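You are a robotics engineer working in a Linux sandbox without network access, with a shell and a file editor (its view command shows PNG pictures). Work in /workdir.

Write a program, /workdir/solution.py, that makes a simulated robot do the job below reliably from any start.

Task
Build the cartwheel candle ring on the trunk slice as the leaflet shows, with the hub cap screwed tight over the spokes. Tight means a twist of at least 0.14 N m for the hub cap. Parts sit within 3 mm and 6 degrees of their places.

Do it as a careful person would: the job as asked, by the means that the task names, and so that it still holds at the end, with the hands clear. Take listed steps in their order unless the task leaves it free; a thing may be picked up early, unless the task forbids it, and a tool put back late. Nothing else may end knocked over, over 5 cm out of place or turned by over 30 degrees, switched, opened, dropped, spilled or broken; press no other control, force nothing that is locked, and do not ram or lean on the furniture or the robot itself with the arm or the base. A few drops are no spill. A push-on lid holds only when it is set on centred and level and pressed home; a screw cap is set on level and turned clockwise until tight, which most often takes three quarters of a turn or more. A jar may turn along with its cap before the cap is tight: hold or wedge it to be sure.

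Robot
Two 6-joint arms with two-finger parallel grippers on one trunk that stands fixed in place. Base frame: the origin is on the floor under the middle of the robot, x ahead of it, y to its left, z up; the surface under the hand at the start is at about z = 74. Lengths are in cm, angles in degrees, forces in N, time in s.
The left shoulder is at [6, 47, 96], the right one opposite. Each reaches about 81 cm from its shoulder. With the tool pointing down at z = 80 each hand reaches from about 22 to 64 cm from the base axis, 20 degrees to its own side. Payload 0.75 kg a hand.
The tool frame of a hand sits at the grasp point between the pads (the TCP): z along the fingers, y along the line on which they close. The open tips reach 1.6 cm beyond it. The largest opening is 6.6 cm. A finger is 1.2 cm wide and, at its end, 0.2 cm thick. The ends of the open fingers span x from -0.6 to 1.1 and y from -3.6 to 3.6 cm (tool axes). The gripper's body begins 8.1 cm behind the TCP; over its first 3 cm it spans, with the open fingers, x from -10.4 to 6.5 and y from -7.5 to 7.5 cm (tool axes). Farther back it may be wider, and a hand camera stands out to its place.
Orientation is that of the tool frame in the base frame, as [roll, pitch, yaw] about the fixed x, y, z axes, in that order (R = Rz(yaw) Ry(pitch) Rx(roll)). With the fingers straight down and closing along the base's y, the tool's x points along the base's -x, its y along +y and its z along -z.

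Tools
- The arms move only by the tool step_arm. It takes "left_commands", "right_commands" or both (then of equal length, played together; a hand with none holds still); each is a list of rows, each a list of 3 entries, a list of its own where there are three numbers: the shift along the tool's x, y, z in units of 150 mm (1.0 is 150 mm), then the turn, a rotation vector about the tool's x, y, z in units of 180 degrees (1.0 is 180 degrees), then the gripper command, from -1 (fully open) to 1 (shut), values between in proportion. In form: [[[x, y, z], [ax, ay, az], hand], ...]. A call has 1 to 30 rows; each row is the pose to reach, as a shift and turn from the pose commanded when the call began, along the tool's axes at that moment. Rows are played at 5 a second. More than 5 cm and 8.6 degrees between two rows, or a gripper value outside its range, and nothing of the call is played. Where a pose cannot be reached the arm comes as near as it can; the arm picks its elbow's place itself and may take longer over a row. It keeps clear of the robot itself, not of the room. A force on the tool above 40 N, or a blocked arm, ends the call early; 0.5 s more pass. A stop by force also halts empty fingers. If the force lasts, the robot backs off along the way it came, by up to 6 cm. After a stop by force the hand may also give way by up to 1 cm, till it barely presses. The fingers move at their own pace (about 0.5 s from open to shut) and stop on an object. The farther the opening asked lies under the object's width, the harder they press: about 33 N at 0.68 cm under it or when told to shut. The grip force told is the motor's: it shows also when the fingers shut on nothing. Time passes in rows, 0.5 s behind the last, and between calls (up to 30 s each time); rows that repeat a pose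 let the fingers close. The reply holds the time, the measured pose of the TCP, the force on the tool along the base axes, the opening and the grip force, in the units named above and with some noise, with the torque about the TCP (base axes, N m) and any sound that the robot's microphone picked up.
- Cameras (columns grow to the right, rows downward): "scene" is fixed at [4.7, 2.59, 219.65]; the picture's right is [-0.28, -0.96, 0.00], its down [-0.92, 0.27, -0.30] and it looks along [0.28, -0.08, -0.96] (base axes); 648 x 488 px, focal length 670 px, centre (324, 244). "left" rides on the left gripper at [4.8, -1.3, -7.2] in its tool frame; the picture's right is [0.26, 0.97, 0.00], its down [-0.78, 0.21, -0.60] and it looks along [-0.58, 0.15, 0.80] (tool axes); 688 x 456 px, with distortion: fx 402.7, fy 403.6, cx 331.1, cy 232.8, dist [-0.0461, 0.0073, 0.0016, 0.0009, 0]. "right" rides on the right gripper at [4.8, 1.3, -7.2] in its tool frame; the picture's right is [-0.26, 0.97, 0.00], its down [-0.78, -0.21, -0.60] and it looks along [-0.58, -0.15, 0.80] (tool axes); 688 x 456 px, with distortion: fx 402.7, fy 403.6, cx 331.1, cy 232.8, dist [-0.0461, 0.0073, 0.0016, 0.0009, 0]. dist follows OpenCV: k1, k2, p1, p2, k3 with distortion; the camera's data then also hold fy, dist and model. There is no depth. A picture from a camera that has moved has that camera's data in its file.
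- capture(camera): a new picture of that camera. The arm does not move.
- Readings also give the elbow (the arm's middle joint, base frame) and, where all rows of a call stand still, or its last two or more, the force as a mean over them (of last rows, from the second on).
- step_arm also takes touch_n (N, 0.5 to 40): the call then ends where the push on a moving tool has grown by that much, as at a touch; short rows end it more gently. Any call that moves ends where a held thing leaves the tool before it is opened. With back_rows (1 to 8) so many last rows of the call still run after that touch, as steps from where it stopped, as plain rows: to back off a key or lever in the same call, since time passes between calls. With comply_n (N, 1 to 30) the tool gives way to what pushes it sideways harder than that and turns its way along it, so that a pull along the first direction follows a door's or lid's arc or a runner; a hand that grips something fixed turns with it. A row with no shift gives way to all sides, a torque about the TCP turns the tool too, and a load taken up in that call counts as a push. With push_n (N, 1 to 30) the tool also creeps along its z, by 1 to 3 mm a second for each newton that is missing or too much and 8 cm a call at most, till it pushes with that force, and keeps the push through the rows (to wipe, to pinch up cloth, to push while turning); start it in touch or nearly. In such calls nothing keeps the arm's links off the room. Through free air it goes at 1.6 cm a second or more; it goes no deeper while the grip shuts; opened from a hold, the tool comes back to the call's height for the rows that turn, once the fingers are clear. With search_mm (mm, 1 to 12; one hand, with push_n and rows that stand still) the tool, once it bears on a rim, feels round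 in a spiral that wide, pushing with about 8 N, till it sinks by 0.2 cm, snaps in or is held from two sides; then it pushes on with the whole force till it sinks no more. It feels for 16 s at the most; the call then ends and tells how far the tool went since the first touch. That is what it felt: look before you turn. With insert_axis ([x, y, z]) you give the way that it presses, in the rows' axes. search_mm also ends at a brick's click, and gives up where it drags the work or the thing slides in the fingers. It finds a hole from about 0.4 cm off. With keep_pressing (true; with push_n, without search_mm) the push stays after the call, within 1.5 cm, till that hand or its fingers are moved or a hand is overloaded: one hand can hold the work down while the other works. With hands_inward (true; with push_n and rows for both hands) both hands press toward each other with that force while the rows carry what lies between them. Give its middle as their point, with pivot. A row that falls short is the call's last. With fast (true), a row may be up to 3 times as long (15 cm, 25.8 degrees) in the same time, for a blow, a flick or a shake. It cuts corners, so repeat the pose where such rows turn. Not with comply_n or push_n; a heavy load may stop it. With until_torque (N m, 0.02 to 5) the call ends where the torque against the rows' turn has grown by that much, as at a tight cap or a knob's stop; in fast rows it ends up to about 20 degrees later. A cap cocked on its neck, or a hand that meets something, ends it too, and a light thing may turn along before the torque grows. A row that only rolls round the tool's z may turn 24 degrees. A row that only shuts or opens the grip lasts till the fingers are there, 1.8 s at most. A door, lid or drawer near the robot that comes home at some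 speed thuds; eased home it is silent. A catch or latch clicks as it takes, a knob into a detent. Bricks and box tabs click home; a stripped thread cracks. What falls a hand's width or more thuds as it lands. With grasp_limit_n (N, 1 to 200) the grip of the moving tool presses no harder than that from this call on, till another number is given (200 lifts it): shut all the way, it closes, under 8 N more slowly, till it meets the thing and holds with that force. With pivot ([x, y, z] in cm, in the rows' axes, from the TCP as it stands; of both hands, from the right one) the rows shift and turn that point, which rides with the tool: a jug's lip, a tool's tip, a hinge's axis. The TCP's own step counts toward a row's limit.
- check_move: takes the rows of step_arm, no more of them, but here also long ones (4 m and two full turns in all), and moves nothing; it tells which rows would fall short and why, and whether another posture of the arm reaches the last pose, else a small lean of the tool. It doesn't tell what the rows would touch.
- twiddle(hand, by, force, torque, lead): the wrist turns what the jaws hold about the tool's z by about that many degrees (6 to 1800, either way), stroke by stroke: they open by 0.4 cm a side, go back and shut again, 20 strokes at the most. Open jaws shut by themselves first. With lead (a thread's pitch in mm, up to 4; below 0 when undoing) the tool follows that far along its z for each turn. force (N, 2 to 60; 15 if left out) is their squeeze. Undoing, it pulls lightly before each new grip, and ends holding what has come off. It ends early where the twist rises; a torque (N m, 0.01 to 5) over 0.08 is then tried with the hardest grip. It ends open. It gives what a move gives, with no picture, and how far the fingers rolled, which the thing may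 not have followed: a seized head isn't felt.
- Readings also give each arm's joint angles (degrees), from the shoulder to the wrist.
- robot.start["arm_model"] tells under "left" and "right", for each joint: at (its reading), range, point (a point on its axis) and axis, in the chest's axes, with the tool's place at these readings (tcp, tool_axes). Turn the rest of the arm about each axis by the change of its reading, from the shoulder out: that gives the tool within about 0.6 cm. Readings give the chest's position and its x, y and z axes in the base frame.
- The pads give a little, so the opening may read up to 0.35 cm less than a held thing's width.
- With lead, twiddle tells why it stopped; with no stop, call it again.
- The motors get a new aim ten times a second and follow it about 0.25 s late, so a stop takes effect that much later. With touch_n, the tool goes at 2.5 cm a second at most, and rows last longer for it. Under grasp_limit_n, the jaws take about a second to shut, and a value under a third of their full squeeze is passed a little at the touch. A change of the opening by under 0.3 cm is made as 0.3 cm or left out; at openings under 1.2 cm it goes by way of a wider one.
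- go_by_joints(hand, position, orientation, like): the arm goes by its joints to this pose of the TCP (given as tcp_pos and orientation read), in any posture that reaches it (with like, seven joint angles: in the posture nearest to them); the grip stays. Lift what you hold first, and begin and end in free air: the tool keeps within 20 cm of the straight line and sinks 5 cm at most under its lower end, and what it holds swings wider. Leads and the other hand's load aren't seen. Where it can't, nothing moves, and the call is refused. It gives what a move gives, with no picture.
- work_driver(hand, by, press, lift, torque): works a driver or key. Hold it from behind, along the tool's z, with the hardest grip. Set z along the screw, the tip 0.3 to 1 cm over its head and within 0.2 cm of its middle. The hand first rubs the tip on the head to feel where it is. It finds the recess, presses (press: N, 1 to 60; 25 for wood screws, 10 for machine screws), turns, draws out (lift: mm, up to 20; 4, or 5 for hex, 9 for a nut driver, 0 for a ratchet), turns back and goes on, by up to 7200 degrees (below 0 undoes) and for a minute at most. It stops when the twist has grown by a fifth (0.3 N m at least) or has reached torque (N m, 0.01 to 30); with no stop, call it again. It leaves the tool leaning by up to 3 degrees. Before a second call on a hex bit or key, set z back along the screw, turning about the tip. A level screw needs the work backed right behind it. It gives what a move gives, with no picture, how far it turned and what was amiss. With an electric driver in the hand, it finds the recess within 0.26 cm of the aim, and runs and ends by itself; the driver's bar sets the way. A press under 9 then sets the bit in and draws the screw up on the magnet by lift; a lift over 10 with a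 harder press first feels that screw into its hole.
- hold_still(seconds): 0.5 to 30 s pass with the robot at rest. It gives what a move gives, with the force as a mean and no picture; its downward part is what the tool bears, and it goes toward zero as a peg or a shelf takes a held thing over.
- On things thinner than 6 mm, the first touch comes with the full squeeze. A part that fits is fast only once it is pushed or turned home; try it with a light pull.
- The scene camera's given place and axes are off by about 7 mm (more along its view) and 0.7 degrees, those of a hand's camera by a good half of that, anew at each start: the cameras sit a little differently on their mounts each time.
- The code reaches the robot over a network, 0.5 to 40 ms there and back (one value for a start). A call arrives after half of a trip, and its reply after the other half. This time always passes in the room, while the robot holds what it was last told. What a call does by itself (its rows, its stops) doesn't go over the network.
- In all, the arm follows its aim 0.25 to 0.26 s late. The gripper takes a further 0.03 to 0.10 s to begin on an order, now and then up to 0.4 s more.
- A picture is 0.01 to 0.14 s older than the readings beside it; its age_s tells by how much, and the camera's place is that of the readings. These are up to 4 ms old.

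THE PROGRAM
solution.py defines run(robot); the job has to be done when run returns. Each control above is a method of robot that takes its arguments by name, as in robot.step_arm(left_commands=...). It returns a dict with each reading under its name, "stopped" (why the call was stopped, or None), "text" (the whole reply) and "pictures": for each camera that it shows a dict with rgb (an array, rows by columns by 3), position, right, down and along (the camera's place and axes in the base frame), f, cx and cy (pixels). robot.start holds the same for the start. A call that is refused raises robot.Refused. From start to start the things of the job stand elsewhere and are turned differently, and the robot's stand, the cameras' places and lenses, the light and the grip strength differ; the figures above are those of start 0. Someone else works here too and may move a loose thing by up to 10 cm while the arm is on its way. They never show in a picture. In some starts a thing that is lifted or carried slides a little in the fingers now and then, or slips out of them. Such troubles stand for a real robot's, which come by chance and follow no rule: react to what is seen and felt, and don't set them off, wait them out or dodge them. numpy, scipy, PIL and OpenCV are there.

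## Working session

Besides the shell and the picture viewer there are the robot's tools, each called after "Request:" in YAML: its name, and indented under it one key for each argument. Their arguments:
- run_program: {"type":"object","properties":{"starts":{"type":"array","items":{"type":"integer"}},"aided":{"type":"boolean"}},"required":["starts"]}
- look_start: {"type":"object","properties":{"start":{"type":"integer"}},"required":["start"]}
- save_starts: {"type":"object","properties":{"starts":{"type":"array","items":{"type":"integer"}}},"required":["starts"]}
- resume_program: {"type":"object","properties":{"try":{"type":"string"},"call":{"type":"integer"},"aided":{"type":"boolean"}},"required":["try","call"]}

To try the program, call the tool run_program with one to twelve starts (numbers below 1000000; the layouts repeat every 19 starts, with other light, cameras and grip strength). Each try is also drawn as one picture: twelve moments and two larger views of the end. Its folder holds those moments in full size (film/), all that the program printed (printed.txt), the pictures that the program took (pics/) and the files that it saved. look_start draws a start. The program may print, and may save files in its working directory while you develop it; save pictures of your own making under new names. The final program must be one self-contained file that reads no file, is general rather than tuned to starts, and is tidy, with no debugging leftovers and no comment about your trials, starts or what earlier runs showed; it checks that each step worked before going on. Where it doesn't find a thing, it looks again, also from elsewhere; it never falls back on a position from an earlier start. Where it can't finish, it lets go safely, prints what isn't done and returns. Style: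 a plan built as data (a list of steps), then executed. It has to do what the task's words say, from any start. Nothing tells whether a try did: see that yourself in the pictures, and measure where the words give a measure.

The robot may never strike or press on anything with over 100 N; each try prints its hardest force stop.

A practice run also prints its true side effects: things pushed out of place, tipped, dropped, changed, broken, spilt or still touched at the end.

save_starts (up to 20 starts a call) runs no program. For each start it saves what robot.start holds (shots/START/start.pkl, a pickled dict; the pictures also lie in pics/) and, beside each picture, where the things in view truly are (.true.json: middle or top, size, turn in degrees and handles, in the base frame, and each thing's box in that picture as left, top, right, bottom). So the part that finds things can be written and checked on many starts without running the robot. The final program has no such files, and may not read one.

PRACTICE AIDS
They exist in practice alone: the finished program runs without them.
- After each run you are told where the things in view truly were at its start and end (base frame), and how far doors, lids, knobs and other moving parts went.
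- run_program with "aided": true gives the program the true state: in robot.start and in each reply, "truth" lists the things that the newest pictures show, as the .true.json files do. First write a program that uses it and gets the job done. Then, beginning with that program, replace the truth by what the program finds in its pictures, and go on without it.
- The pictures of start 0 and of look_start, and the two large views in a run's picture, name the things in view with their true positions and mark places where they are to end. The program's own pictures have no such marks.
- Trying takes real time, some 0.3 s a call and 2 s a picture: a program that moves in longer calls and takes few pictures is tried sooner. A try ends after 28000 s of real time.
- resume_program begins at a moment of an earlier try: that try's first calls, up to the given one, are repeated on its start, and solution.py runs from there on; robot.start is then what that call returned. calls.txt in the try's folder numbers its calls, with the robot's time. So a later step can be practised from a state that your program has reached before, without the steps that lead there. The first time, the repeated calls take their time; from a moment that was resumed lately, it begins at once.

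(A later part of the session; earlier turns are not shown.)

```bash
cd /workdir && sed -n 1,520p prog.py
```

```text
"""Builds the cartwheel candle ring on the trunk slice, in the order of the leaflet.

Every part is found in the pictures of the hand cameras, by its colour, and then measured by
fitting a model of its edges. Pictures of the slice also calibrate the arms, so that a held part
can be brought over its seat to a fraction of a millimetre.

Lengths are in cm and angles in degrees, but for the radians in twists. Poses are 4 x 4 matrices.
"""
import itertools
from collections import namedtuple
from contextlib import suppress

import cv2
import numpy as np
from scipy import ndimage
from scipy.spatial import ConvexHull
from scipy.spatial.transform import Rotation

inv, norm = np.linalg.inv, np.linalg.norm


class Failure(Exception):
    """A step, or one attempt at it, did not work."""


class Hopeless(Failure):
    """A step cannot work, however often it is tried."""


class NoViewpoint(Failure):
    """An arm cannot bring its camera to where it would see a place."""


# ---------------------------------------------------------------------------- geometry

def ry(angle):
    c, s = np.cos(np.radians(angle)), np.sin(np.radians(angle))
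    return np.array([[c, 0, s], [0, 1, 0], [-s, 0, c]])


def rz(angle):
    c, s = np.cos(np.radians(angle)), np.sin(np.radians(angle))
    return np.array([[c, -s, 0], [s, c, 0], [0, 0, 1]])


def frame(axes=np.eye(3), origin=(0, 0, 0)):
    pose = np.eye(4)
    pose[:3, :3], pose[:3, 3] = axes, origin
    return pose


def shift(x=0.0, y=0.0, z=0.0):
    return frame(origin=(x, y, z))


def move(pose, points):
    return points @ pose[:3, :3].T + pose[:3, 3]


def twist(step):
    """The pose of a shift (first three numbers) and a rotation vector (last three)."""
    return frame(Rotation.from_rotvec(step[3:]).as_matrix(), step[:3])


def untwist(pose):
    return np.r_[pose[:3, 3], Rotation.from_matrix(pose[:3, :3]).as_rotvec()]


def adjoint(pose):
    """The matrix that turns a twist in a pose's frame into the same motion in the outer frame."""
    axes = pose[:3, :3]
    return np.block([[axes, np.cross(pose[:3, 3], axes.T).T], [np.zeros((3, 3)), axes]])


def spread(across, up, tilt, turn):
    """The covariance of a twist that is so uncertain in x and y, in z, about x and y, about z."""
    return np.diag(np.r_[across, across, up, np.radians([tilt, tilt, turn])] ** 2)


def bearing(vector):
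    return np.degrees(np.arctan2(vector[1], vector[0]))


def wrap(angle, period=360):
    return (angle + period / 2) % period - period / 2


def lean_of(pose):
    """The angle between a pose's z axis and the vertical."""
    return np.degrees(np.arccos(np.clip(pose[2, 2], -1, 1)))


def levelled(pose):
    return frame(rz(bearing(pose[:, 0])), pose[:3, 3])


def downward(yaw, tilt=0.0):
    """Tool axes with the camera looking along yaw; a negative tilt points the fingers that way."""
    return rz(yaw) @ np.diag([-1.0, 1.0, -1.0]) @ ry(tilt)


def yaw_of(tool):
    return bearing(tool[:, 1]) - 90


def unit(vector):
    return vector / norm(vector)


def lattice(*axes):
    return np.array(list(itertools.product(*axes)), float)


def circle(radius, count, first=0.0, last=360.0):
    angles = np.radians(first + (last - first) * (np.arange(count) + 0.5) / count)
    return radius * np.c_[np.cos(angles), np.sin(angles)]


# ---------------------------------------------------------------------------- shapes
# An edge sample is a row of a point, a tangent, and what lies on the right of the tangent.

ANY, DARKER, BRIGHTER, BLUER, LESS_RED = range(5)
CONTRASTS = np.array([[0, 0, 0], [-1, -1, -1], [1, 1, 1], [-1, -1, 2], [-1, 1, 1]])
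PIN_CIRCLE, CUP_CIRCLE, SLOT_WIDTH, SLOT_FLOOR, WHEEL_HEIGHT = 11.83, 11.9, 1.28, 1.0, 2.25


def line(start, end, count, contrast=ANY):
    start, end = np.array(start, float), np.array(end, float)
    along = (np.arange(count)[:, None] + 1) / (count + 1)
    return np.c_[start + along * (end - start), np.tile(unit(end - start), (count, 1)), np.full(count, contrast)]


def arc(radius, z, count, first=0.0, last=360.0, centre=(0, 0), contrast=ANY):
    radial = circle(1, count, first, last)
    tangent = np.c_[-radial[:, 1], radial[:, 0], np.zeros(count)] * np.sign(last - first)
    return np.c_[centre + radius * radial, np.full(count, z), tangent, np.full(count, contrast)]


def flanks(radius, bottom, top, count, eye, centre=(0, 0), contrast=ANY):
    """The two outlines of an upright cylinder as seen from the eye."""
    sight = eye[:2] - centre
    half = np.degrees(np.arccos(radius / max(norm(sight), radius)))
    left, right = [centre + radius * rz(bearing(sight) + side * half)[:2, 0] for side in (1, -1)]
    return np.vstack([line([*left, bottom], [*left, top], count, contrast),
                      line([*right, top], [*right, bottom], count, contrast)])


def placed(pose, edges):
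    return np.c_[move(pose, edges[:, :3]), edges[:, 3:6] @ pose[:3, :3].T, edges[:, 6]]


def slot_edges(mouth, end):
    """The edges of a spoke's slot, which runs along x from a round face of radius mouth."""
    y = SLOT_WIDTH / 2
    x = np.sqrt(mouth ** 2 - y ** 2)
    return np.vstack([line(start, stop, count)
                      for z, count in ((WHEEL_HEIGHT, 5), (SLOT_FLOOR, 2))
                      for start, stop in (([x, -y, z], [end, -y, z]), ([end, -y, z], [end, y, z]),
                                          ([end, y, z], [x, y, z]))])


def polar(points, centre=0.0):
    x, y, z = points[..., 0] - centre, points[..., 1], points[..., 2]
    return np.hypot(x, y), np.degrees(np.arctan2(y, x)), z


def common(*distances):
    """The signed distance, roughly, from what several solids have in common."""
    return np.maximum.reduce(np.broadcast_arrays(*distances))


def at_heights(points, *heights):
    return np.vstack([np.c_[points, np.full(len(points), z)] for z in heights])


class Shape:
    """A rigid thing, with its origin on its underside.

    edges(eye) are its edge samples and distance(points) is negative inside it. In a picture its
    core points have its colour and its ring points show the table; turns are the yaws to try.
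    Its feet are the points that have to meet their places in its seat. After a fall it leans by
    about one of its rests and may rock by wobble; between the pads it can turn by twirl at most.
    When it sits in its seat it may seem to be off by doubt. Its snags are poses with an end left
    on top of the seat, each with a patch of points that the part then covers.
    """
    name = colour = core = ring = None
    height = radius = 0.0
    turns, feet, rests, wobble, twirl, doubt, snags = (0,), np.zeros((1, 3)), (0,), 1.0, 5.0, 0.25, ()

    def outline(self):
        return self.edges(np.array([30.0, 0, 30]))[::2, :3]

    def lookalikes(self, pose):
        """The poses that its colour alone does not tell from a pose."""
        return [pose]


class Slice(Shape):
    """The trunk slice with its hub, stud and pins; its origin is the middle of its top."""
    name, colour, height, radius = 'trunk slice', 'wood', 0.0, 15.5
    thickness, hub, slot_end, stud, stud_top = 3.5, 3.385, 1.66, 0.32, 3.5
    core = at_heights(np.vstack([circle(14.2, 20), circle(12.5, 12), circle(7, 8)]), 0)
    ring = np.vstack([circle(16.8, 14), circle(19, 20)])
    pins = [PIN_CIRCLE * rz(30 + 120 * k + side)[:2, 0] for k in range(3) for side in (-12, 12)]

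    def __init__(self):
        sector = np.vstack([arc(self.hub, WHEEL_HEIGHT, 5, 14, 46), slot_edges(self.hub, self.slot_end),
                            arc(self.hub, 0, 4, 0, 60, contrast=BRIGHTER)])
        self.fixed = np.vstack([arc(15, 0, 120, contrast=DARKER), arc(self.stud, self.stud_top, 8)]
                               + [placed(frame(rz(60 * k)), sector) for k in range(6)]
                               + [arc(0.39, 0, 8, centre=pin, contrast=BRIGHTER) for pin in self.pins]
                               + [arc(0.17, 1.71, 6, centre=pin) for pin in self.pins])

    def edges(self, eye):
        return np.vstack([self.fixed, flanks(self.stud, 2.45, 3.3, 3, eye)]
                         + [flanks(0.39, 0.1, 0.9, 3, eye, pin, BRIGHTER) for pin in self.pins])

    def distance(self, points):
        r, angle, z = polar(points)
        to_slot, to_pin = np.radians(wrap(angle, 60)), np.radians(abs(wrap(angle - 30, 120)) - 12)
        slot = common(abs(r * np.sin(to_slot)) - SLOT_WIDTH / 2, self.slot_end - r * np.cos(to_slot),
                      SLOT_FLOOR - z)
        pin = np.hypot(r * np.cos(to_pin) - PIN_CIRCLE, r * np.sin(to_pin))
        return np.minimum.reduce([common(r - self.radius, z), common(r - self.hub, z - WHEEL_HEIGHT, -slot),
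                                  common(r - self.stud, z - self.stud_top),
                                  common(pin - np.interp(z, [1, 1.71], [0.39, 0.17]), z - 1.71)])


class Rim(Shape):
    """A third of the rim; its origin is under its candle cup and its x points outward."""
    name, colour, height, radius = 'rim piece', 'brown', WHEEL_HEIGHT, 12.7
    outer, inner, half, notch_end, cup, bore, cup_top = 13.465, 10.3, 59.3, 11.92, 1.485, 1.21, 4.02
    turns, feet = range(0, 360, 5), at_heights(circle(PIN_CIRCLE, 2, -96, 96) - [CUP_CIRCLE, 0], 0)
    core = at_heights(np.vstack([circle(r, 5, side * 12, side * 57) for r in (11, 12.7) for side in (1, -1)])
                      - [CUP_CIRCLE, 0], 0.3, 2)
    ring = np.vstack([circle(14.5, 12, -62, 62), circle(9.3, 10, -62, 62), circle(11.9, 2, -130, 130)]) \
        - [CUP_CIRCLE, 0]

    def __init__(self):
        top, outer, inner, half = WHEEL_HEIGHT, self.outer, self.inner, self.half
        end = np.vstack([line([inner, 0, top], [outer, 0, top], 8), line([inner, 0, 0], [outer, 0, 0], 5)]
                        + [line([r, 0, 0], [r, 0, top], 4) for r in (inner, outer)])
        edges = [arc(outer, top, 50, -half, half), arc(outer, 0, 30, -half, half),
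                 arc(inner, 0, 30, -half, half), arc(inner, top, 16, -26, 26)]
        for side in (1, -1):
            edges += [arc(inner, top, 8, side * 34, side * half), placed(frame(rz(side * half)), end),
                      placed(frame(rz(side * 30)), slot_edges(inner, self.notch_end)),
                      arc(0.42, top, 12, centre=PIN_CIRCLE * rz(side * 48)[:2, 0])]
        self.fixed = np.vstack([placed(shift(-CUP_CIRCLE), np.vstack(edges)), arc(self.cup, top, 16),
                                arc(self.cup, self.cup_top, 24), arc(self.bore, self.cup_top, 16)])

    def edges(self, eye):
        return np.vstack([self.fixed, flanks(self.cup, WHEEL_HEIGHT, self.cup_top, 4, eye)])

    def distance(self, points):
        r, angle, z = polar(points, -CUP_CIRCLE)
        to_notch, to_cup = np.radians(abs(angle) - 30), polar(points)[0]
        notch = common(abs(r * np.sin(to_notch)) - SLOT_WIDTH / 2, r * np.cos(to_notch) - self.notch_end,
                       SLOT_FLOOR - z)
        body = common(r - self.outer, self.inner - r, r * np.radians(abs(angle) - self.half),
                      z - WHEEL_HEIGHT, -z, -notch)
        return np.minimum(body, common(to_cup - self.cup, self.bore - to_cup, z - self.cup_top, -z))


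class Spoke(Shape):
    """A square bar along x. Its edges are bevelled, so that only its silhouette shows sharply."""
    name, colour, height, radius = 'spoke', 'orange', 1.2, 5.1
    size, bevel = np.array([10.1, 1.2, 1.2]), 0.12
    turns, feet, twirl, doubt = range(0, 180, 5), lattice([-4.6, 4.6], [0], [0]), 0.6, 0.45
    core = at_heights(lattice(np.linspace(-4.5, 4.5, 9), [0]), 0.2, 1)
    ring = np.vstack([lattice(np.linspace(-4.5, 4.5, 5), [-1.3, 1.3]), lattice([-5.8, 5.8], [-0.3, 0.3])])
    snags = [(frame(ry(-7 * end), (0.35 * end, 0, 0.6)), lattice(xs, ys, [1.25]) * [end, 1, 1]) for end in (1, -1)
             for xs, ys in (([5.45, 5.6], [-0.3, 0, 0.3]), ([3.9, 4.3, 4.7], [0.9, 1.05]),
                            ([3.9, 4.3, 4.7], [-0.9, -1.05]))]

    def __init__(self):
        self.hull = ConvexHull([signs * (self.size / 2 - self.bevel * (1 - axis)) + [0, 0, self.height / 2]
                                for signs in lattice(*[(-1, 1)] * 3) for axis in np.eye(3)])

    def edges(self, eye):
        facing, lines = self.hull.equations @ [*eye, 1] > 0, [np.zeros((0, 7))]
        for face, k in np.argwhere(facing[:, None] & ~facing[self.hull.neighbors]):
            start, end = self.hull.points[np.delete(self.hull.simplices[face], k)]
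            if np.cross(start - eye, end - eye) @ ([0, 0, self.height / 2] - eye) > 0:
                start, end = end, start
            length = norm(end - start)
            lines += [line(start, end, 18, ANY if length > 5 else BLUER)] * int(length > 0.5)
        return np.vstack(lines)

    def outline(self):
        return at_heights(lattice(np.linspace(-1, 1, 11), [-1, 1]) * self.size[:2] / 2, 0, self.height)

    def distance(self, points):
        return (abs(points - [0, 0, self.height / 2]) - self.size / 2 + self.bevel / 2).max(-1)


class Turned(Shape):
    """A stack of cylinders about z, each given as (radius, bottom, top)."""
    stack = ()

    def edges(self, eye):
        return np.vstack([edges for radius, bottom, top in self.stack
                          for edges in (arc(radius, bottom, 20), arc(radius, top, 20),
                                        flanks(radius, bottom, top, int(2 + 2 * (top - bottom)), eye))])

    def distance(self, points):
        r, _, z = polar(points)
        return np.minimum.reduce([common(r - radius, bottom - z, z - top) for radius, bottom, top in self.stack])


class Cap(Turned):
    name, colour, height, radius = 'hub cap', 'grey', 2.2, 2.8
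    stack, rests, wobble = ((2.8, 0, 0.45), (1.6, 0.45, 2.2)), (0, 135), 6.0
    core = at_heights(np.vstack([circle(2.2, 12), circle(1, 4)]), 0.3)
    ring = circle(3.6, 16)

    def lookalikes(self, pose):
        """The knob may be on either side of a slanting flange."""
        return [way for way in (pose, pose @ frame(ry(180), (0, 0, 0.6))) if lean_of(way) < 160]


class Candle(Turned):
    name, colour, height, radius = 'candle', 'red', 7.2, 1.1
    stack, rests = ((1.1, 0, 6.6), (0.6, 6.6, 7.2)), (0, 90)
    core = at_heights(circle(0.5, 4), 0.3, 2.2, 4.2, 6.2)
    ring = circle(1.9, 12)

    def edges(self, eye):
        return np.vstack([arc(1.1, 0, 30), flanks(1.1, 0, 6.6, 15, eye, contrast=LESS_RED), arc(1.1, 6.6, 20),
                          arc(0.6, 7.2, 20)])

    def lookalikes(self, pose):
        """Either end of a lying candle may be its top."""
        ends = (1, -1) if lean_of(pose) > 45 else (1,)
        return [frame(rz(bearing(end * pose[:, 2])) @ ry(lean_of(end * pose)),
                      move(pose, np.array([0, 0, (1 - end) * self.height / 2]))) for end in ends]


class Leaflet(Shape):
    """The folded card; its x points from its printed face to its back."""
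    name, colour, height, radius = 'leaflet', 'cream', 0.0, 23.5
    depth, width, ridge = 9.65, 21.0, 26.5
    turns = range(-24, 25, 3)
    core = np.array([[9.65 * (z / 26.5 - 1), y, z] for z in (0.8, 2.2) for y in np.linspace(-20, 20, 13)])
    ring = np.vstack([lattice([-11], np.linspace(-20, 20, 9)), lattice([-9, -8], [-23, 23])])

    def edges(self, eye):
        left, right = [[[-self.depth, y, 0], [0, y, self.ridge]] for y in (self.width, -self.width)]
        return np.vstack([line(right[0], left[0], 40), line(*left, 30), line(*right, 30)])

    def distance(self, points):
        x, y, z = np.moveaxis(points, -1, 0)
        face = (abs(x) * self.ridge + (z - self.ridge) * self.depth) / np.hypot(self.ridge, self.depth)
        return common(face, abs(y) - self.width, z - self.ridge)


class Fingers(Shape):
    """The two fingers at an opening, in the tool frame."""

    def __init__(self, opening):
        self.sides = [frame(np.diag([1, side, 1]), (0, side * opening / 2, 0)) for side in (1, -1)]

    def edges(self, eye):
        one = np.vstack([line([0.75, 0.162, 1.6], [1.422, 1.744, -1.9], 20),
                         line([-0.25, 0, 1.6], [-2.434, 0.6, -4.4], 30), line([0.7, 0, 1.6], [-0.2, 0, 1.6], 8)])
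        return np.vstack([placed(side, one) for side in self.sides])

    def distance(self, points):
        return np.ones(points.shape[:-1])

    def hulls(self):
        """Convex pieces that cover the fingers in the hand's own picture."""
        blade = np.array([[0.75, 0, 1.6], [0.75, 0.16, 1.6], [-0.25, 0, 1.6], [-0.25, 0.16, 1.6],
                          [1.75, 0.5, -3.6], [1.75, 2.5, -3.6], [-3.5, 0.9, -7.4], [-3.5, 2.6, -7.4],
                          [1.75, 0.9, -7.4], [1.75, 2.6, -7.4]])
        knuckle = np.array([[1.6 + x, y, z - 4.6] for x, z in circle(1.2, 8) for y in (0.6, 2.6)])
        return [move(side, piece) for side in self.sides for piece in (blade, knuckle)]

    def balls(self):
        """Balls (x, y, z, radius) that stand for the whole gripper in tests for room."""
        finger = [[x, 0.1 + 0.27 * back, 1.5 - back, 0.1 + 0.18 * back]
                  for back in (0, 0.4, 0.9, 1.5, 2.2, 3, 4, 5.2, 6.5, 8)
                  for x in np.linspace(-0.15 - 0.18 * back, 0.65 + 0.02 * back, 3)]
        fingers = [np.c_[move(side, np.array(finger)[:, :3]), np.array(finger)[:, 3]] for side in self.sides]
        return np.vstack(fingers + [GRIPPER_BODY])


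PINCH = np.array([0.25, 0, 1.25])
GRIPPER_BODY = np.vstack([lattice(np.linspace(-9.2, 5.3, 9), np.linspace(-6.3, 6.3, 8), [-9.3], [1.8]),
                          lattice([-7.4, -2, 3.5], [-4.5, 0, 4.5], [-12], [3]),
                          lattice([5.8], [-2, 0, 2], [-8.3], [2.3]), lattice([0], [0], [-16, -20], [5])])


class Wheel(Shape):
    """The slice with the parts that sit on it, as (shape, pose on the slice)."""
    radius = Slice.radius

    def __init__(self, seated):
        self.pieces = [(SLICE, np.eye(4))] + list(seated)

    def edges(self, eye):
        return np.vstack([placed(pose, shape.edges(move(inv(pose), eye))) for shape, pose in self.pieces])

    def distance(self, points):
        return distance_from(self.pieces, points, 1.5)


def distance_from(pieces, points, far):
    """The signed distance of points from the nearest of some (shape, pose), up to far."""
    nearest = np.full(points.shape[:-1], float(far))
    for shape, pose in pieces:
        local = move(inv(pose), points)
        near = np.hypot(local[..., 0], local[..., 1]) < shape.radius + far
        if near.any():
            nearest[near] = np.minimum(nearest[near], shape.distance(local[near]))
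    return nearest


SLICE, RIM, SPOKE, CAP, CANDLE, LEAFLET = Slice(), Rim(), Spoke(), Cap(), Candle(), Leaflet()


# ---------------------------------------------------------------------------- pictures

CELL = 0.4
BENCH = np.stack(np.meshgrid(np.arange(10, 104, CELL), np.arange(-84, 68, CELL), indexing='ij'), -1)
SIGHT_STEPS = np.cumsum(np.linspace(0.05, 0.6, 26))
CRISP = 2.3  # In a picture that is less sharp, weaker slopes count as edges.

Fit = namedtuple('Fit', 'pose information score support')


class View:
    """A hand camera's picture, with the arm's joint readings and its fingers masked out."""

    def __init__(self, picture, joints):
        self.joints = joints
        self.focal = np.array([picture['f'], picture.get('fy', picture['f'])])
        self.centre = np.array([picture['cx'], picture['cy']])
        self.distortion = np.array(picture.get('dist', np.zeros(5)), float)
        self.image = cv2.GaussianBlur(np.asarray(picture['rgb'], np.float32), (0, 0), 0.8)
        self.size = np.array(self.image.shape[1::-1])
        self.slopes = [cv2.Sobel(self.image, -1, *order, scale=1 / 8) for order in ((1, 0), (0, 1))]
        self.level = cv2.GaussianBlur(self.image.mean(2), (0, 0), 4) + 0.15 * np.percentile(self.image[::4, ::4], 90)
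        self.level *= min(sharpness(picture['rgb']) / CRISP, 1) ** 2
        self.open = np.ones(self.image.shape[:2], np.uint8)
        self.colours = {}

    def project(self, points):
        x, y = np.moveaxis(points[..., :2] / np.maximum(points[..., 2:], 0.3), -1, 0)
        k1, k2, p1, p2, k3 = self.distortion
        r = np.minimum(x * x + y * y, 3)
        gain = 1 + r * (k1 + r * (k2 + r * k3))
        return self.centre + self.focal * np.stack([x * gain + 2 * p1 * x * y + p2 * (r + 2 * x * x),
                                                    y * gain + 2 * p2 * x * y + p1 * (r + 2 * y * y)], -1)

    def mask(self, hulls, margin):
        """Leaves out what convex pieces, given in the camera's frame, cover."""
        for hull in hulls:
            points = np.vstack([hull + part * (np.roll(hull, k, 0) - hull)
                                for k in range(1, len(hull)) for part in (0, 0.25, 0.5)])
            pixels = np.clip(self.project(points[points[:, 2] > 0.8]), -3000, 3000).astype(np.int32)
            cv2.fillConvexPoly(self.open, cv2.convexHull(pixels), 0)
        self.open = cv2.erode(self.open, np.ones((2 * margin + 1, 2 * margin + 1), np.uint8))

    def rays(self, pixels):
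        matrix = np.array([[self.focal[0], 0, self.centre[0]], [0, self.focal[1], self.centre[1]], [0, 0, 1]])
        flat = cv2.undistortPoints(np.array(pixels, float).reshape(-1, 1, 2), matrix, self.distortion)
        return np.c_[flat[:, 0], np.ones(len(flat))]

    def hide(self, shape, pose):
        """Leaves out what a part covers."""
        depths = np.arange(-1, 1, 0.02) * (shape.radius + shape.height) + pose[2, 3]
        rows, columns = [np.linspace(4, size - 5, size // 8) for size in self.size[::-1]]
        points = self.rays(lattice(rows, columns)[:, ::-1])[:, None] * depths[depths > 3, None]
        free = distance_from([(shape, pose)], points, 1).min(1, initial=1).reshape(len(rows), -1) > 0.2
        self.open &= cv2.resize(np.uint8(free), tuple(self.size), interpolation=cv2.INTER_NEAREST)
        self.colours = {}

    def clearest(self):
        """The line of sight through the middle of the widest part of the picture that is left."""
        depth = ndimage.distance_transform_edt(np.pad(self.open[::4, ::4], 1))
        return self.rays(4 * np.array(np.unravel_index(depth.argmax(), depth.shape)[::-1]))[0]

    def sample(self, image, points):
        """An image's values where a 2-d array of points shows, and zero outside the picture."""
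        return cv2.remap(image, self.project(points).astype(np.float32), None, cv2.INTER_LINEAR)

    # Finding by colour

    def classify(self):
        """Sorts the pixels by their colour as compared with the table's green."""
        logs = np.log(self.image + 6)
        tones = np.dstack([logs[..., 0] - logs[..., 1], logs[..., 2] - logs[..., 1], logs.mean(2)])
        samples, green = tones[::4, ::4][self.open[::4, ::4] > 0], np.array([-0.15, -0.2, 4.4])
        for window in (0.14, 0.08):
            near = samples[(norm(samples[:, :2] - green[:2], axis=1) < window) & (samples[:, 2] > 3.4)]
            green = np.median(near, 0) if len(near) > 200 else green
        red, blue, light = np.moveaxis(tones - green, 2, 0)
        classes = {'table': (abs(red) < 0.12) & (abs(blue + 0.05) < 0.15) & (light < 0.5),
                   'cream': (abs(red - 0.28) < 0.11) & (abs(blue) < 0.13) & (light > -0.5),
                   'orange': (red > 0.36) & (blue < -0.11) & (red + blue < 0.42),
                   'brown': (red + blue > 0.4) & (abs(red - 0.7) < 0.3),
                   'red': (red > 0.95) & (blue > -0.2),
                   'grey': (red < 0.36) & (blue > 0.08) & (light < 0.3),
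                   'seen': True}
        classes['wood'] = classes['cream'] | classes['orange'] | classes['brown']
        self.colours = {name: np.float32(pixels & (self.open > 0)) for name, pixels in classes.items()}

    def shows(self, colour, points):
        if not self.colours:
            self.classify()
        return self.sample(self.colours[colour], points)

    def share(self, colour, points):
        return self.shows(colour, points[None]).mean()

    def filled(self, shape, pose):
        """Whether most of what can be seen of a part's place has the part's colour."""
        core = move(pose, shape.core)
        return self.share(shape.colour, core) > 0.55 * max(self.share('seen', core), 0.4)
```

```bash
cd /workdir && sed -n 520,980p prog.py
```

```text
        return self.share(shape.colour, core) > 0.55 * max(self.share('seen', core), 0.4)

    def bench(self, colour, camera, z):
        """How far each cell of the bench shows a colour, at the height z."""
        return self.shows(colour, move(inv(camera), np.dstack([BENCH, np.full(BENCH.shape[:2], z)])))

    def search(self, shape, camera, floor, least=0.65):
        """The places, as (score, pose), where a shape seems to stand on the height floor."""
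        heights, layer = np.unique(shape.core[:, 2], return_inverse=True)
        colour = np.array([self.bench(shape.colour, camera, floor + z) for z in heights])
        table = np.maximum(*[self.bench('table', camera, floor + z) for z in (0, shape.height)])
        seen = self.bench('seen', camera, floor)
        best = np.zeros(seen.shape), np.zeros(seen.shape)
        for turn in shape.turns:
            core, ring = [np.rint(points[:, :2] @ rz(turn)[:2, :2].T / CELL).astype(int)
                          for points in (shape.core, shape.ring)]
            probes = [shifted(colour[layer[k]], core[k]) for k in range(0, len(core), len(core) // 5)]
            cells = np.argwhere(sum(probes) > 0.55 * len(probes))
            inside, around = [tuple(np.clip(cells[:, None] + offsets, 0, np.array(seen.shape) - 1).T)
                              for offsets in (core, ring)]
            filled = colour[(layer[:, None], *inside)].mean(0) / np.maximum(seen[inside].mean(0), 0.75)
            framed = table[around].mean(0) / np.maximum(seen[around].mean(0), 0.85)
            score = np.minimum(filled, 1) * np.sqrt(np.minimum(framed, 1))
            better = score > best[0][tuple(cells.T)]
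            best[0][tuple(cells[better].T)], best[1][tuple(cells[better].T)] = score[better], turn
        peaks = (best[0] > least) & (best[0] >= ndimage.maximum_filter(best[0], 9))
        found = []
        for cell in sorted(map(tuple, np.argwhere(peaks)), key=lambda cell: -best[0][cell]):
            if all(norm(BENCH[cell] - pose[:2, 3]) > 2 for _, pose in found):
                found.append((best[0][cell], frame(rz(best[1][cell]), [*BENCH[cell], floor])))
        return found

    # Measuring by edges

    def linearise(self, pose, edges):
        """Pixels and normals of edge samples, and how a twist of the shape moves them across."""
        points = move(pose, edges[:, :3])
        pixels = self.project(points)
        tangents = (self.project(points + 0.02 * edges[:, 3:6] @ pose[:3, :3].T) - pixels) / 0.02
        lengths = norm(tangents, axis=1) + 1e-9
        normals = np.c_[-tangents[:, 1], tangents[:, 0]] / lengths[:, None]
        shifts = np.stack([((self.project(points + 0.02 * axis) - pixels) * normals).sum(1) / 0.02
                           for axis in pose[:3, :3].T], 1)
        usable = (lengths * points[:, 2] > 0.25 * self.focal[0]) & (points[:, 2] > 2)
        return pixels, normals, np.c_[shifts, np.cross(edges[:, :3], shifts)], usable

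    def visible_edges(self, shape, pose, others=()):
        """The edge samples that neither the shape itself, the fingers nor the others hide."""
        eye = inv(pose)[:3, 3]
        edges = shape.edges(eye)
        pixels, _, _, usable = self.linearise(pose, edges)
        usable &= (pixels > 4).all(1) & (pixels < self.size - 5).all(1)
        usable[usable] = self.open[tuple(pixels[usable].astype(int).T[::-1])] > 0
        edges = edges[usable]
        sight = eye - edges[:, :3]
        sight = edges[:, None, :3] + (sight / norm(sight, axis=1)[:, None])[:, None] * SIGHT_STEPS[:, None]
        clear = (shape.distance(sight) > -0.012) & (distance_from(others, move(pose, sight), 1) > -0.012)
        return edges[clear.all(1)]

    def profile(self, pixels, normals, contrast, reach):
        """Along each normal: the picture's slope, and how much it looks like the edge (0 to 1)."""
        spots = (pixels[:, None] + normals[:, None] * np.arange(-reach, reach + 1)[:, None]).astype(np.float32)
        dx, dy, level, colour = [cv2.remap(image, spots, None, cv2.INTER_LINEAR)
                                 for image in (*self.slopes, self.level, self.image)]
        nx, ny = normals.T[..., None, None]
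        across, along = dx * nx + dy * ny, dx * ny - dy * nx
        slope = norm(across, axis=2)
        wrong = (across / (colour + 6) * CONTRASTS[contrast.astype(int), None]).sum(2) < 0
        strength = np.maximum(slope - 1.5 * norm(along, axis=2), 0) * ~wrong / np.maximum(level, 1)
        return slope, strength ** 2 / (strength ** 2 + 0.01)

    def match(self, pixels, normals, contrast, reach):
        """How far off, in pixels, the likeliest edge lies from each sample, and its weight."""
        slope, likeness = self.profile(pixels, normals, contrast, reach + 1)
        offsets, rows = np.arange(-reach, reach + 1), np.arange(len(pixels))
        likeness = likeness[:, 1:-1] * (slope[:, 1:-1] >= slope[:, :-2]) * (slope[:, 1:-1] > slope[:, 2:])
        peak = (likeness * np.exp(-0.5 * (offsets / reach) ** 2)).argmax(1)
        before, at, after = [slope[rows, peak + k] for k in range(3)]
        fraction = 0.5 * (before - after) / np.minimum(before - 2 * at + after, -1e-6)
        return offsets[peak] + np.clip(fraction, -0.5, 0.5), likeness[rows, peak]

    def coarse_step(self, edges, pose, offset, prior, scope):
        """The twist that lays most samples on edges, found by narrowing down random trials."""
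        pixels, normals, jacobian, _ = self.linearise(pose, edges)
        reach = int(np.clip(3 * np.sqrt(((jacobian @ scope) * jacobian).sum(1).max()), 4, 70))
        likeness = np.pad(self.profile(pixels, normals, edges[:, 6], reach)[1], ((0, 0), (1, 1)))
        random, step = np.random.default_rng(0), np.zeros(6)
        for _ in range(6):
            blur = max(0.2 * np.sqrt(((jacobian @ scope) * jacobian).sum(1).mean()), 0.7)
            blurred = ndimage.gaussian_filter1d(ndimage.maximum_filter1d(likeness, 2 * int(blur) + 1), blur)
            trials = step + random.standard_normal((1000, 6)) @ np.linalg.cholesky(scope).T
            columns = np.clip(np.rint(trials @ jacobian.T).astype(int) + reach + 1, 0, 2 * reach + 2)
            scores = blurred[np.arange(len(edges)), columns].sum(1)
            scores -= (((trials + offset) @ prior) * (trials + offset)).sum(1)
            best = trials[np.argsort(-scores)[:40]]
            step, scope = best[:10].mean(0), np.cov(best.T) + 0.08 * scope
        return step

    def fit(self, shape, guess, scope, others=()):
        """Fits a shape's pose in the camera's frame, from a guess with the covariance scope."""
        pose, prior = guess, inv(scope)
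        for narrowing in (1, 6, None):
            edges = self.visible_edges(shape, pose, others)
            if len(edges) < 8:
                return Fit(guess, np.zeros((6, 6)), 0.0, 0.0)
            if narrowing:
                few = edges[::1 + len(edges) // 300]
                pose = pose @ twist(self.coarse_step(few, pose, untwist(inv(guess) @ pose), prior, scope / narrowing))
        for reach in (5, 3, 2, 2):
            pixels, normals, jacobian, _ = self.linearise(pose, edges)
            gaps, likeness = self.match(pixels, normals, edges[:, 6], reach)
            offset, step = untwist(inv(guess) @ pose), np.zeros(6)
            for _ in range(6):
                weights = likeness / (1 + ((gaps - jacobian @ step) / (0.4 * reach)) ** 2) ** 2
                information = jacobian.T @ (jacobian * weights[:, None])
                step = np.linalg.solve(information + prior, jacobian.T @ (weights * gaps) - prior @ offset)
            pose = pose @ twist(step)
        return Fit(pose, information, weights.mean(), weights.sum())


def sharpness(rgb):
    """How much steeper a picture's strong edges are at a fine scale than at a coarse one."""
    light = np.log(np.asarray(rgb, np.float32).mean(2) + 15)
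    fine, coarse = [cv2.dilate(ndimage.gaussian_gradient_magnitude(light, scale), np.ones((5, 5))) + 1e-6
                    for scale in (1, 2.6)]
    return np.median((fine / coarse)[coarse >= np.percentile(coarse, 95)])


def fullest_pose(shape, density, corner):
    """The (score, pose) at which a shape lies best in a block of cells, found by breeding trials."""
    random, seeds, count = np.random.default_rng(0), np.argwhere(density > 0.7), 8000
    if len(seeds) < 20:
        return 0.0, None
    angles = random.normal(0, [8, 12, 1000], (count, 3)) + np.outer(random.choice(shape.rests, count), [0, 1, 0])
    axes = Rotation.from_euler('xyz', angles, degrees=True)
    origins = corner + CELL * random.choice(seeds, count) - axes.apply(random.choice(shape.core, count))
    smooth = ndimage.gaussian_filter(density, 0.8)
    for scatter in 0.8 * 0.7 ** np.arange(8):
        points = origins[:, None] + shape.core @ axes.as_matrix().transpose(0, 2, 1)
        scores = ndimage.map_coordinates(smooth, ((points - corner) / CELL).T, order=1).mean(0)
        best = np.repeat(np.argsort(-scores)[:50], 60)
        steps = random.normal(0, scatter, (len(best), 6)) * (np.arange(len(best)) % 60 > 0)[:, None]
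        axes, origins = Rotation.from_rotvec(steps[:, 3:] / 8) * axes[best], origins[best] + steps[:, :3]
    return scores.max(), frame(axes[0].as_matrix(), origins[0])


def shifted(cells, offset):
    """A map of the bench in which each cell holds the value of the cell at an offset from it."""
    return np.roll(cells, -offset, (0, 1))


# ---------------------------------------------------------------------------- arms

OPEN, UPPER_ARM, FOREARM, HAND_LENGTH = 6.6, np.array([6.0, 0.0, 30.0]), 30.0, 20.0
LONGEST_STRETCH, EMPTY = 60.1, 0.3


class Arm:
    """One arm: its kinematics and the joint angles that it was last told, which rows build on."""

    def __init__(self, robot, side):
        self.robot, self.side = robot, side
        self.outward = 1 if side == 'left' else -1
        self.shoulder = np.array([6.0, 47.0 * self.outward, 96.0])
        self.limits = np.delete(robot.start['arm_model'][side]['range'], 2, 0).T
        self.limits[0, 1] = -15  # Leaning back any farther swings the elbow out into the room.
        self.friction = np.array([[-0.12, -0.15, -0.05, -0.15, -0.3, -0.25], [0.1, 0.8, 0.8, 0.15, 0.3, 0.15]])
        self.read(robot.start)
        self.aim, self.opening, self.load, self.stop = self.joints, OPEN, None, None
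        picture = robot.start['pictures'][side]
        axes = Rotation.from_matrix(np.array([picture[axis] for axis in ('right', 'down', 'along')]).T)
        self.mount = inv(self.forward(self.joints)) @ frame(axes.as_matrix(), picture['position'])
        self.fingers = inv(self.mount)

    def forward(self, joints):
        waist, shoulder, elbow, forearm, wrist, roll = joints
        lower = rz(waist) @ ry(shoulder + elbow)
        axes = lower @ rz(forearm) @ ry(wrist) @ rz(roll)
        return frame(axes, self.shoulder + rz(waist) @ ry(shoulder) @ UPPER_ARM
                     + FOREARM * lower[:, 2] + HAND_LENGTH * axes[:, 2])

    def inverse(self, pose, longest=LONGEST_STRETCH):
        """The joint angles for a tool pose; where it is too far, those that reach toward it."""
        wrist = pose[:3, 3] - HAND_LENGTH * pose[:3, 2] - self.shoulder
        span, upper = np.clip(norm(wrist), 5, longest), norm(UPPER_ARM)
        crank = np.degrees(np.arctan2(UPPER_ARM[0], UPPER_ARM[2]))
        bend = np.degrees(np.arccos((span ** 2 - upper ** 2 - FOREARM ** 2) / (2 * upper * FOREARM)))
        rise = np.degrees(np.arccos((span ** 2 + upper ** 2 - FOREARM ** 2) / (2 * upper * span)))
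        waist, elbow = bearing(wrist), bend + crank
        shoulder = bearing([wrist[2], norm(wrist[:2])]) - rise - crank
        hand = (rz(waist) @ ry(shoulder + elbow)).T @ pose[:3, :3]
        return np.array([waist, shoulder, elbow, bearing(hand[:2, 2]), lean_of(hand),
                         bearing([-hand[2, 0], hand[2, 1]])])

    def slack(self, joints):
        """How many degrees the joints are from their limits and from the stretched wrist and elbow."""
        return min((joints - self.limits[0]).min(), (self.limits[1] - joints).min(),
                   (joints[2] - 26) / 2, (joints[4] - 13) / 2, (80 - abs(joints[3])) / 2)

    def read(self, reply):
        self.reply = reply
        axes = Rotation.from_euler('xyz', reply[self.side + '_orientation'], degrees=True).as_matrix()
        self.joints = self.inverse(frame(axes, reply[self.side + '_tcp_pos']), 60.59)
        self.width = reply[self.side + '_gripper_width']

    def call(self, tool, **arguments):
        try:
            self.read(tool(**arguments))
        except self.robot.Refused as refusal:
            raise Failure(f'a move of the {self.side} arm was refused: {refusal}') from refusal

    def jump(self, joints):
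        """Goes to joint angles by an absolute move, after which the aim is known for sure."""
        pose, mirror = self.forward(joints), -self.outward
        angles = Rotation.from_matrix(pose[:3, :3]).as_euler('xyz', degrees=True)
        self.call(self.robot.go_by_joints, hand=self.side, position=pose[:3, 3].tolist(), orientation=angles.tolist(),
                  like=np.insert(joints * [mirror, 1, 1, mirror, 1, mirror], 2, 0).tolist())
        self.aim = joints

    def play(self, aims, **options):
        """Plays joint aims as rows; tells whether all of them ran. After a stop the aim is set anew."""
        for first in range(0, len(aims), 30):
            start, rows = inv(self.forward(self.aim)), []
            for aim in aims[first:first + 30]:
                step = untwist(start @ self.forward(aim))
                rows.append([(step[:3] / 15).tolist(), (step[3:] / np.pi).tolist(), 1 - 2 * self.opening / OPEN])
            self.call(self.robot.step_arm, **{self.side + '_commands': rows}, **options)
            self.aim, self.stop = aim, self.reply['stopped']
            if self.stop:
                self.aim = self.joints
                with suppress(Failure):
                    self.jump(self.aim_for(self.joints, self.joints))
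                return False
        return True

    def rows_between(self, start, end, pace):
        """Joint aims along a straight line, with at most pace cm and 8 degrees between them."""
        count = 1
        while True:
            aims = np.linspace(start, end, count + 1)
            poses = [self.forward(aim) for aim in aims]
            steps = np.array([untwist(inv(a) @ b) for a, b in zip(poses, poses[1:])])
            excess = max(norm(steps[:, :3], axis=1).max() / pace, np.degrees(norm(steps[:, 3:], axis=1)).max() / 8,
                         abs(end - start)[:5].max() / count / 7)
            if excess <= 1:
                return list(aims[1:])
            count = int(count * excess) + 1

    def aim_for(self, goal, start):
        """The aim under which the joints, coming from start against friction and weight, rest at goal."""
        upper, lower, hand = np.sin(np.radians(np.cumsum(goal[[1, 2, 4]]) + [11, 0, 0]))
        moment = 1.27 * upper + 0.45 * lower + 0.53 * hand
        lag = self.friction + [[0, share * moment, 0, 0, 0.4 * hand, 0] for share in (0.35, 1)]
        rising = np.clip(0.5 + (goal - start) / 0.12, 0, 1)
        return goal - rising * lag[0] - (1 - rising) * lag[1]

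    def go(self, route, pace=4.0, **options):
        """Moves through a list of joint angles and learns how the joints lag at its end."""
        start = self.joints
        last = self.aim_for(route[0], start) - (route[0] - start)
        aims = self.rows_between(self.aim, last, pace)
        for goal in route:
            aim, travel = self.aim_for(goal, start), goal - start
            aims += self.rows_between(last, aim, pace)
            start, last = goal, aim
        if not self.play(aims + [last], **options):
            return False
        self.friction += 0.25 * np.clip(self.joints - goal, -0.4, 0.4) * [travel > 0.5, travel < -0.5]
        return True

    def roll(self, end, pace, **options):
        """Rolls the wrist alone to an angle, by about pace degrees a row; tells whether it got there."""
        angles = np.linspace(self.aim[5], end, 2 + int(abs(end - self.aim[5]) / pace))
        return self.play([np.r_[self.aim[:5], angle] for angle in angles[1:]], **options)

    def grip(self, opening, rows=3, **options):
        self.opening = min(opening, OPEN)
        return self.play([self.aim] * rows, **options)

    def snap(self, margin=6):
        view = View(self.robot.capture(camera=self.side)['pictures'][self.side], self.joints)
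        if margin:
            view.mask([move(self.fingers, hull) for hull in Fingers(self.width).hulls()], margin)
        return view


class Calibration:
    """A Kalman filter over the errors of both arms and the place of the slice.

    An arm has six joint offsets and three twists: of its base, of its camera on the hand, and a
    small drift that fades as the arm moves. The last four numbers are x, y, z and yaw of the slice.
    """
    BLOCKS = {'left': 0, 'right': 24}
    JOINTS = np.diag([0.8, 0.6, 0.8, 3.0, 3.0, 2.5]) ** 2
    BASE, MOUNT, DRIFT = spread(0.35, 0.15, 0.15, 0.1), spread(0.4, 0.4, 0.35, 0.35), spread(0.04, 0.04, 0.08, 0.08)

    def __init__(self):
        self.state = np.r_[np.zeros(48), 0, 0, 77.5, 0]
        self.covariance = np.diag(np.r_[np.tile(np.r_[tuple(np.diag(part) for part in (
            self.JOINTS, self.BASE, self.MOUNT, self.DRIFT))], 2), 0, 0, 0.5, 0])
        self.last = {}

    def errors(self, arm, state):
        joints, base, mount, drift = state[self.BLOCKS[arm.side]:][:24].reshape(4, 6)
        return joints, shift(*arm.shoulder) @ twist(base) @ shift(*-arm.shoulder), arm.mount @ twist(mount + drift)

    def camera(self, arm, joints, state=None):
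        offsets, base, mount = self.errors(arm, self.state if state is None else state)
        return base @ arm.forward(joints + offsets) @ mount

    def hand(self, arm, joints):
        """Where the tool frame truly is at these joint readings."""
        return self.camera(arm, joints) @ arm.fingers

    def spindle(self, arm):
        """The frame, in the tool's, whose z is the axis of the wrist's roll."""
        return inv(self.errors(arm, self.state)[2] @ arm.fingers)

    def solver(self, arm):
        """A function that gives the joint readings at which the tool truly has a pose."""
        offsets, base, mount = self.errors(arm, self.state)
        before, after = inv(base), inv(mount @ arm.fingers)
        return lambda pose: arm.inverse(before @ pose @ after) - offsets

    def wheel(self, state=None):
        x, y, z, yaw = (self.state if state is None else state)[48:]
        return frame(rz(yaw), (x, y, z))

    def unsettle(self, across, turn, pose=None):
        """Allows for the slice having moved, to about the pose if one is given."""
        if pose is not None:
            self.state[[48, 49, 51]] = *pose[:2, 3], bearing(pose[:, 0])
        self.covariance[[48, 49, 51], [48, 49, 51]] += across ** 2, across ** 2, turn ** 2

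    def linearise(self, arm, joints, state):
        """The slice's pose in the camera's frame, and its twist for a change of the state."""
        def seen(state):
            return inv(self.camera(arm, joints, state)) @ self.wheel(state)
        pose, jacobian = seen(state), np.zeros((6, len(state)))
        for k in np.r_[self.BLOCKS[arm.side] + np.arange(24), 48:52]:
            jacobian[:, k] = untwist(inv(pose) @ seen(state + 1e-4 * (np.arange(len(state)) == k))) / 1e-4
        return pose, jacobian

    def predict(self, arm, joints):
        """Where a picture at these joint readings should show the slice, with the covariance."""
        drift = self.BLOCKS[arm.side] + np.arange(18, 24)
        kept = np.ones(len(self.state))
        kept[drift] = np.exp(-0.03 - norm(joints - self.last.get(arm.side, joints)) / 25)
        self.last[arm.side] = joints
        self.state *= kept
        self.covariance *= np.outer(kept, kept)
        self.covariance[np.ix_(drift, drift)] += (1 - kept[drift] ** 2) * self.DRIFT
        pose, jacobian = self.linearise(arm, joints, self.state)
        return pose, jacobian @ self.covariance @ jacobian.T

    def update(self, arm, joints, fit):
        """Takes in a fit of the slice; where it is far from what was expected, the slice has moved."""
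        information, state = fit.information / 4, self.state
        for round_ in range(4):
            pose, jacobian = self.linearise(arm, joints, state)
            gap = untwist(inv(pose) @ fit.pose) + jacobian @ (state - self.state)
            weight = np.linalg.solve(information @ jacobian @ self.covariance @ jacobian.T + np.eye(6), information)
            if round_ == 0 and gap @ weight @ gap > 30:
                self.unsettle(0.2 + norm(gap[:2]), 0.5 + np.degrees(abs(gap[5])))
                continue
            gain = self.covariance @ jacobian.T @ weight
            state = self.state + gain @ gap
        self.state = state
        self.covariance -= gain @ jacobian @ self.covariance
        self.covariance = (self.covariance + self.covariance.T) / 2


# ---------------------------------------------------------------------------- the bench

PLATFORM_FRONT, PLATFORM_TOP = 19.0, 84.0
LEAST_FIT = {RIM: 0.4, SPOKE: 0.3, CAP: 0.2, CANDLE: 0.3}
LEAST_CLOSE_FIT, LEAST_FILL = 0.2, 0.4
LEAST_WHEEL_FIT, LEAST_LOCK = (0.23, 0.18), (0.35, 0.22)  # For the bare slice, and with the rim and spokes on it.
SURVEYS = {'left': [(28, 12), (28, 36), (46, 42), (46, 24), (64, 40), (66, 20)],
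           'right': [(28, -8), (27, -30), (30, -54), (46, -56), (44, -38), (46, -20), (64, -18), (66, -36), (64, -54)]}
# Views of the slice, as (turn, tilt, distance).
CALIBRATION_VIEWS = ((0, 0, 32), (55, 10, 26), (25, -20, 24), (-20, 20, 26), (-55, -5, 22), (0, -10, 17))
BETWEEN_FINGERS = np.array([0, -0.15, 1])
# Ways in which a held part may have moved: (trust, slide along the pads, tip between them, sideways, twirl).
SLIPS = ((1.0, 0.002, 0.02, 0.002, 0.02), (0.9, 0.02, 6, 0.002, 0.02), (0.85, 0.08, 0.8, 0.06, 0.6),
         (0.72, 0.35, 5, 0.05, 1.5), (0.66, 0.7, 14, 0.05, 5))

# A held part: its pose in the tool's frame, and the camera's clearest line of sight past it.
Load = namedtuple('Load', 'shape pose sight')


class Thing:
    """A loose part: its shape, its pose, how well the best picture showed it, and whether it fell there."""

    def __init__(self, shape, pose, quality=0.0, fallen=False):
        self.shape, self.pose, self.quality, self.fallen = shape, pose, quality, fallen

    def outline(self):
        return move(self.pose, self.shape.outline())

    def gap(self, points):
        return distance_from([(self.shape, self.pose)], points, 9).min()


class Bench:
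    """What is known of the table and the things on it, and the ways to look and move there."""

    def __init__(self, robot):
        self.robot = robot
        self.arms = {side: Arm(robot, side) for side in ('left', 'right')}
        self.calibration = Calibration()
        self.active, self.leaflet = self.arms['left'], None
        self.loose, self.seated = [], {}
        self.green = np.zeros(BENCH.shape[:2], bool)
        self.extent = np.array([[40.0, -55.0], [60.0, 40.0]])  # Corners of what is known to be table.

    @property
    def table(self):
        return self.wheel[2, 3] - SLICE.thickness

    @property
    def wheel(self):
        return self.calibration.wheel()

    def hand(self, arm):
        return self.calibration.hand(arm, arm.joints)

    def things(self):
        return self.loose + [self.leaflet] * bool(self.leaflet)

    def obstacles(self):
        pieces = [(shape, self.wheel @ pose) for shape, pose in Wheel(self.seated.values()).pieces]
        return pieces + [(thing.shape, thing.pose) for thing in self.things()]

    # Moving

    def room(self, poses, balls, obstacles, floor=0.0):
        """The least gap between balls that ride with the tool, at some poses, and anything else."""
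        points = np.array([move(pose, balls[:, :3]) for pose in poses])
        x, y, z = np.moveaxis(points, -1, 0)
        gaps = [distance_from(obstacles, points, 8), z - self.table - floor, y - self.extent[0, 1],
                np.maximum(x - PLATFORM_FRONT, z - PLATFORM_TOP)]
        return (np.minimum.reduce(gaps) - balls[:, 3]).min()

    def balls(self, arm):
        balls = Fingers(max(arm.width, arm.opening)).balls()
        if arm.load:
            points = move(arm.load.pose, arm.load.shape.outline())
            balls = np.vstack([balls, np.c_[points, np.full(len(points), 0.3)]])
        return balls

    def use(self, arm):
        """Makes an arm the working one, with the other out of its way."""
        if self.active is not arm:
            self.park(self.active)
        self.active = arm

    def park(self, arm):
        self.travel(arm, arm.inverse(self.parking(arm)))

    @staticmethod
```

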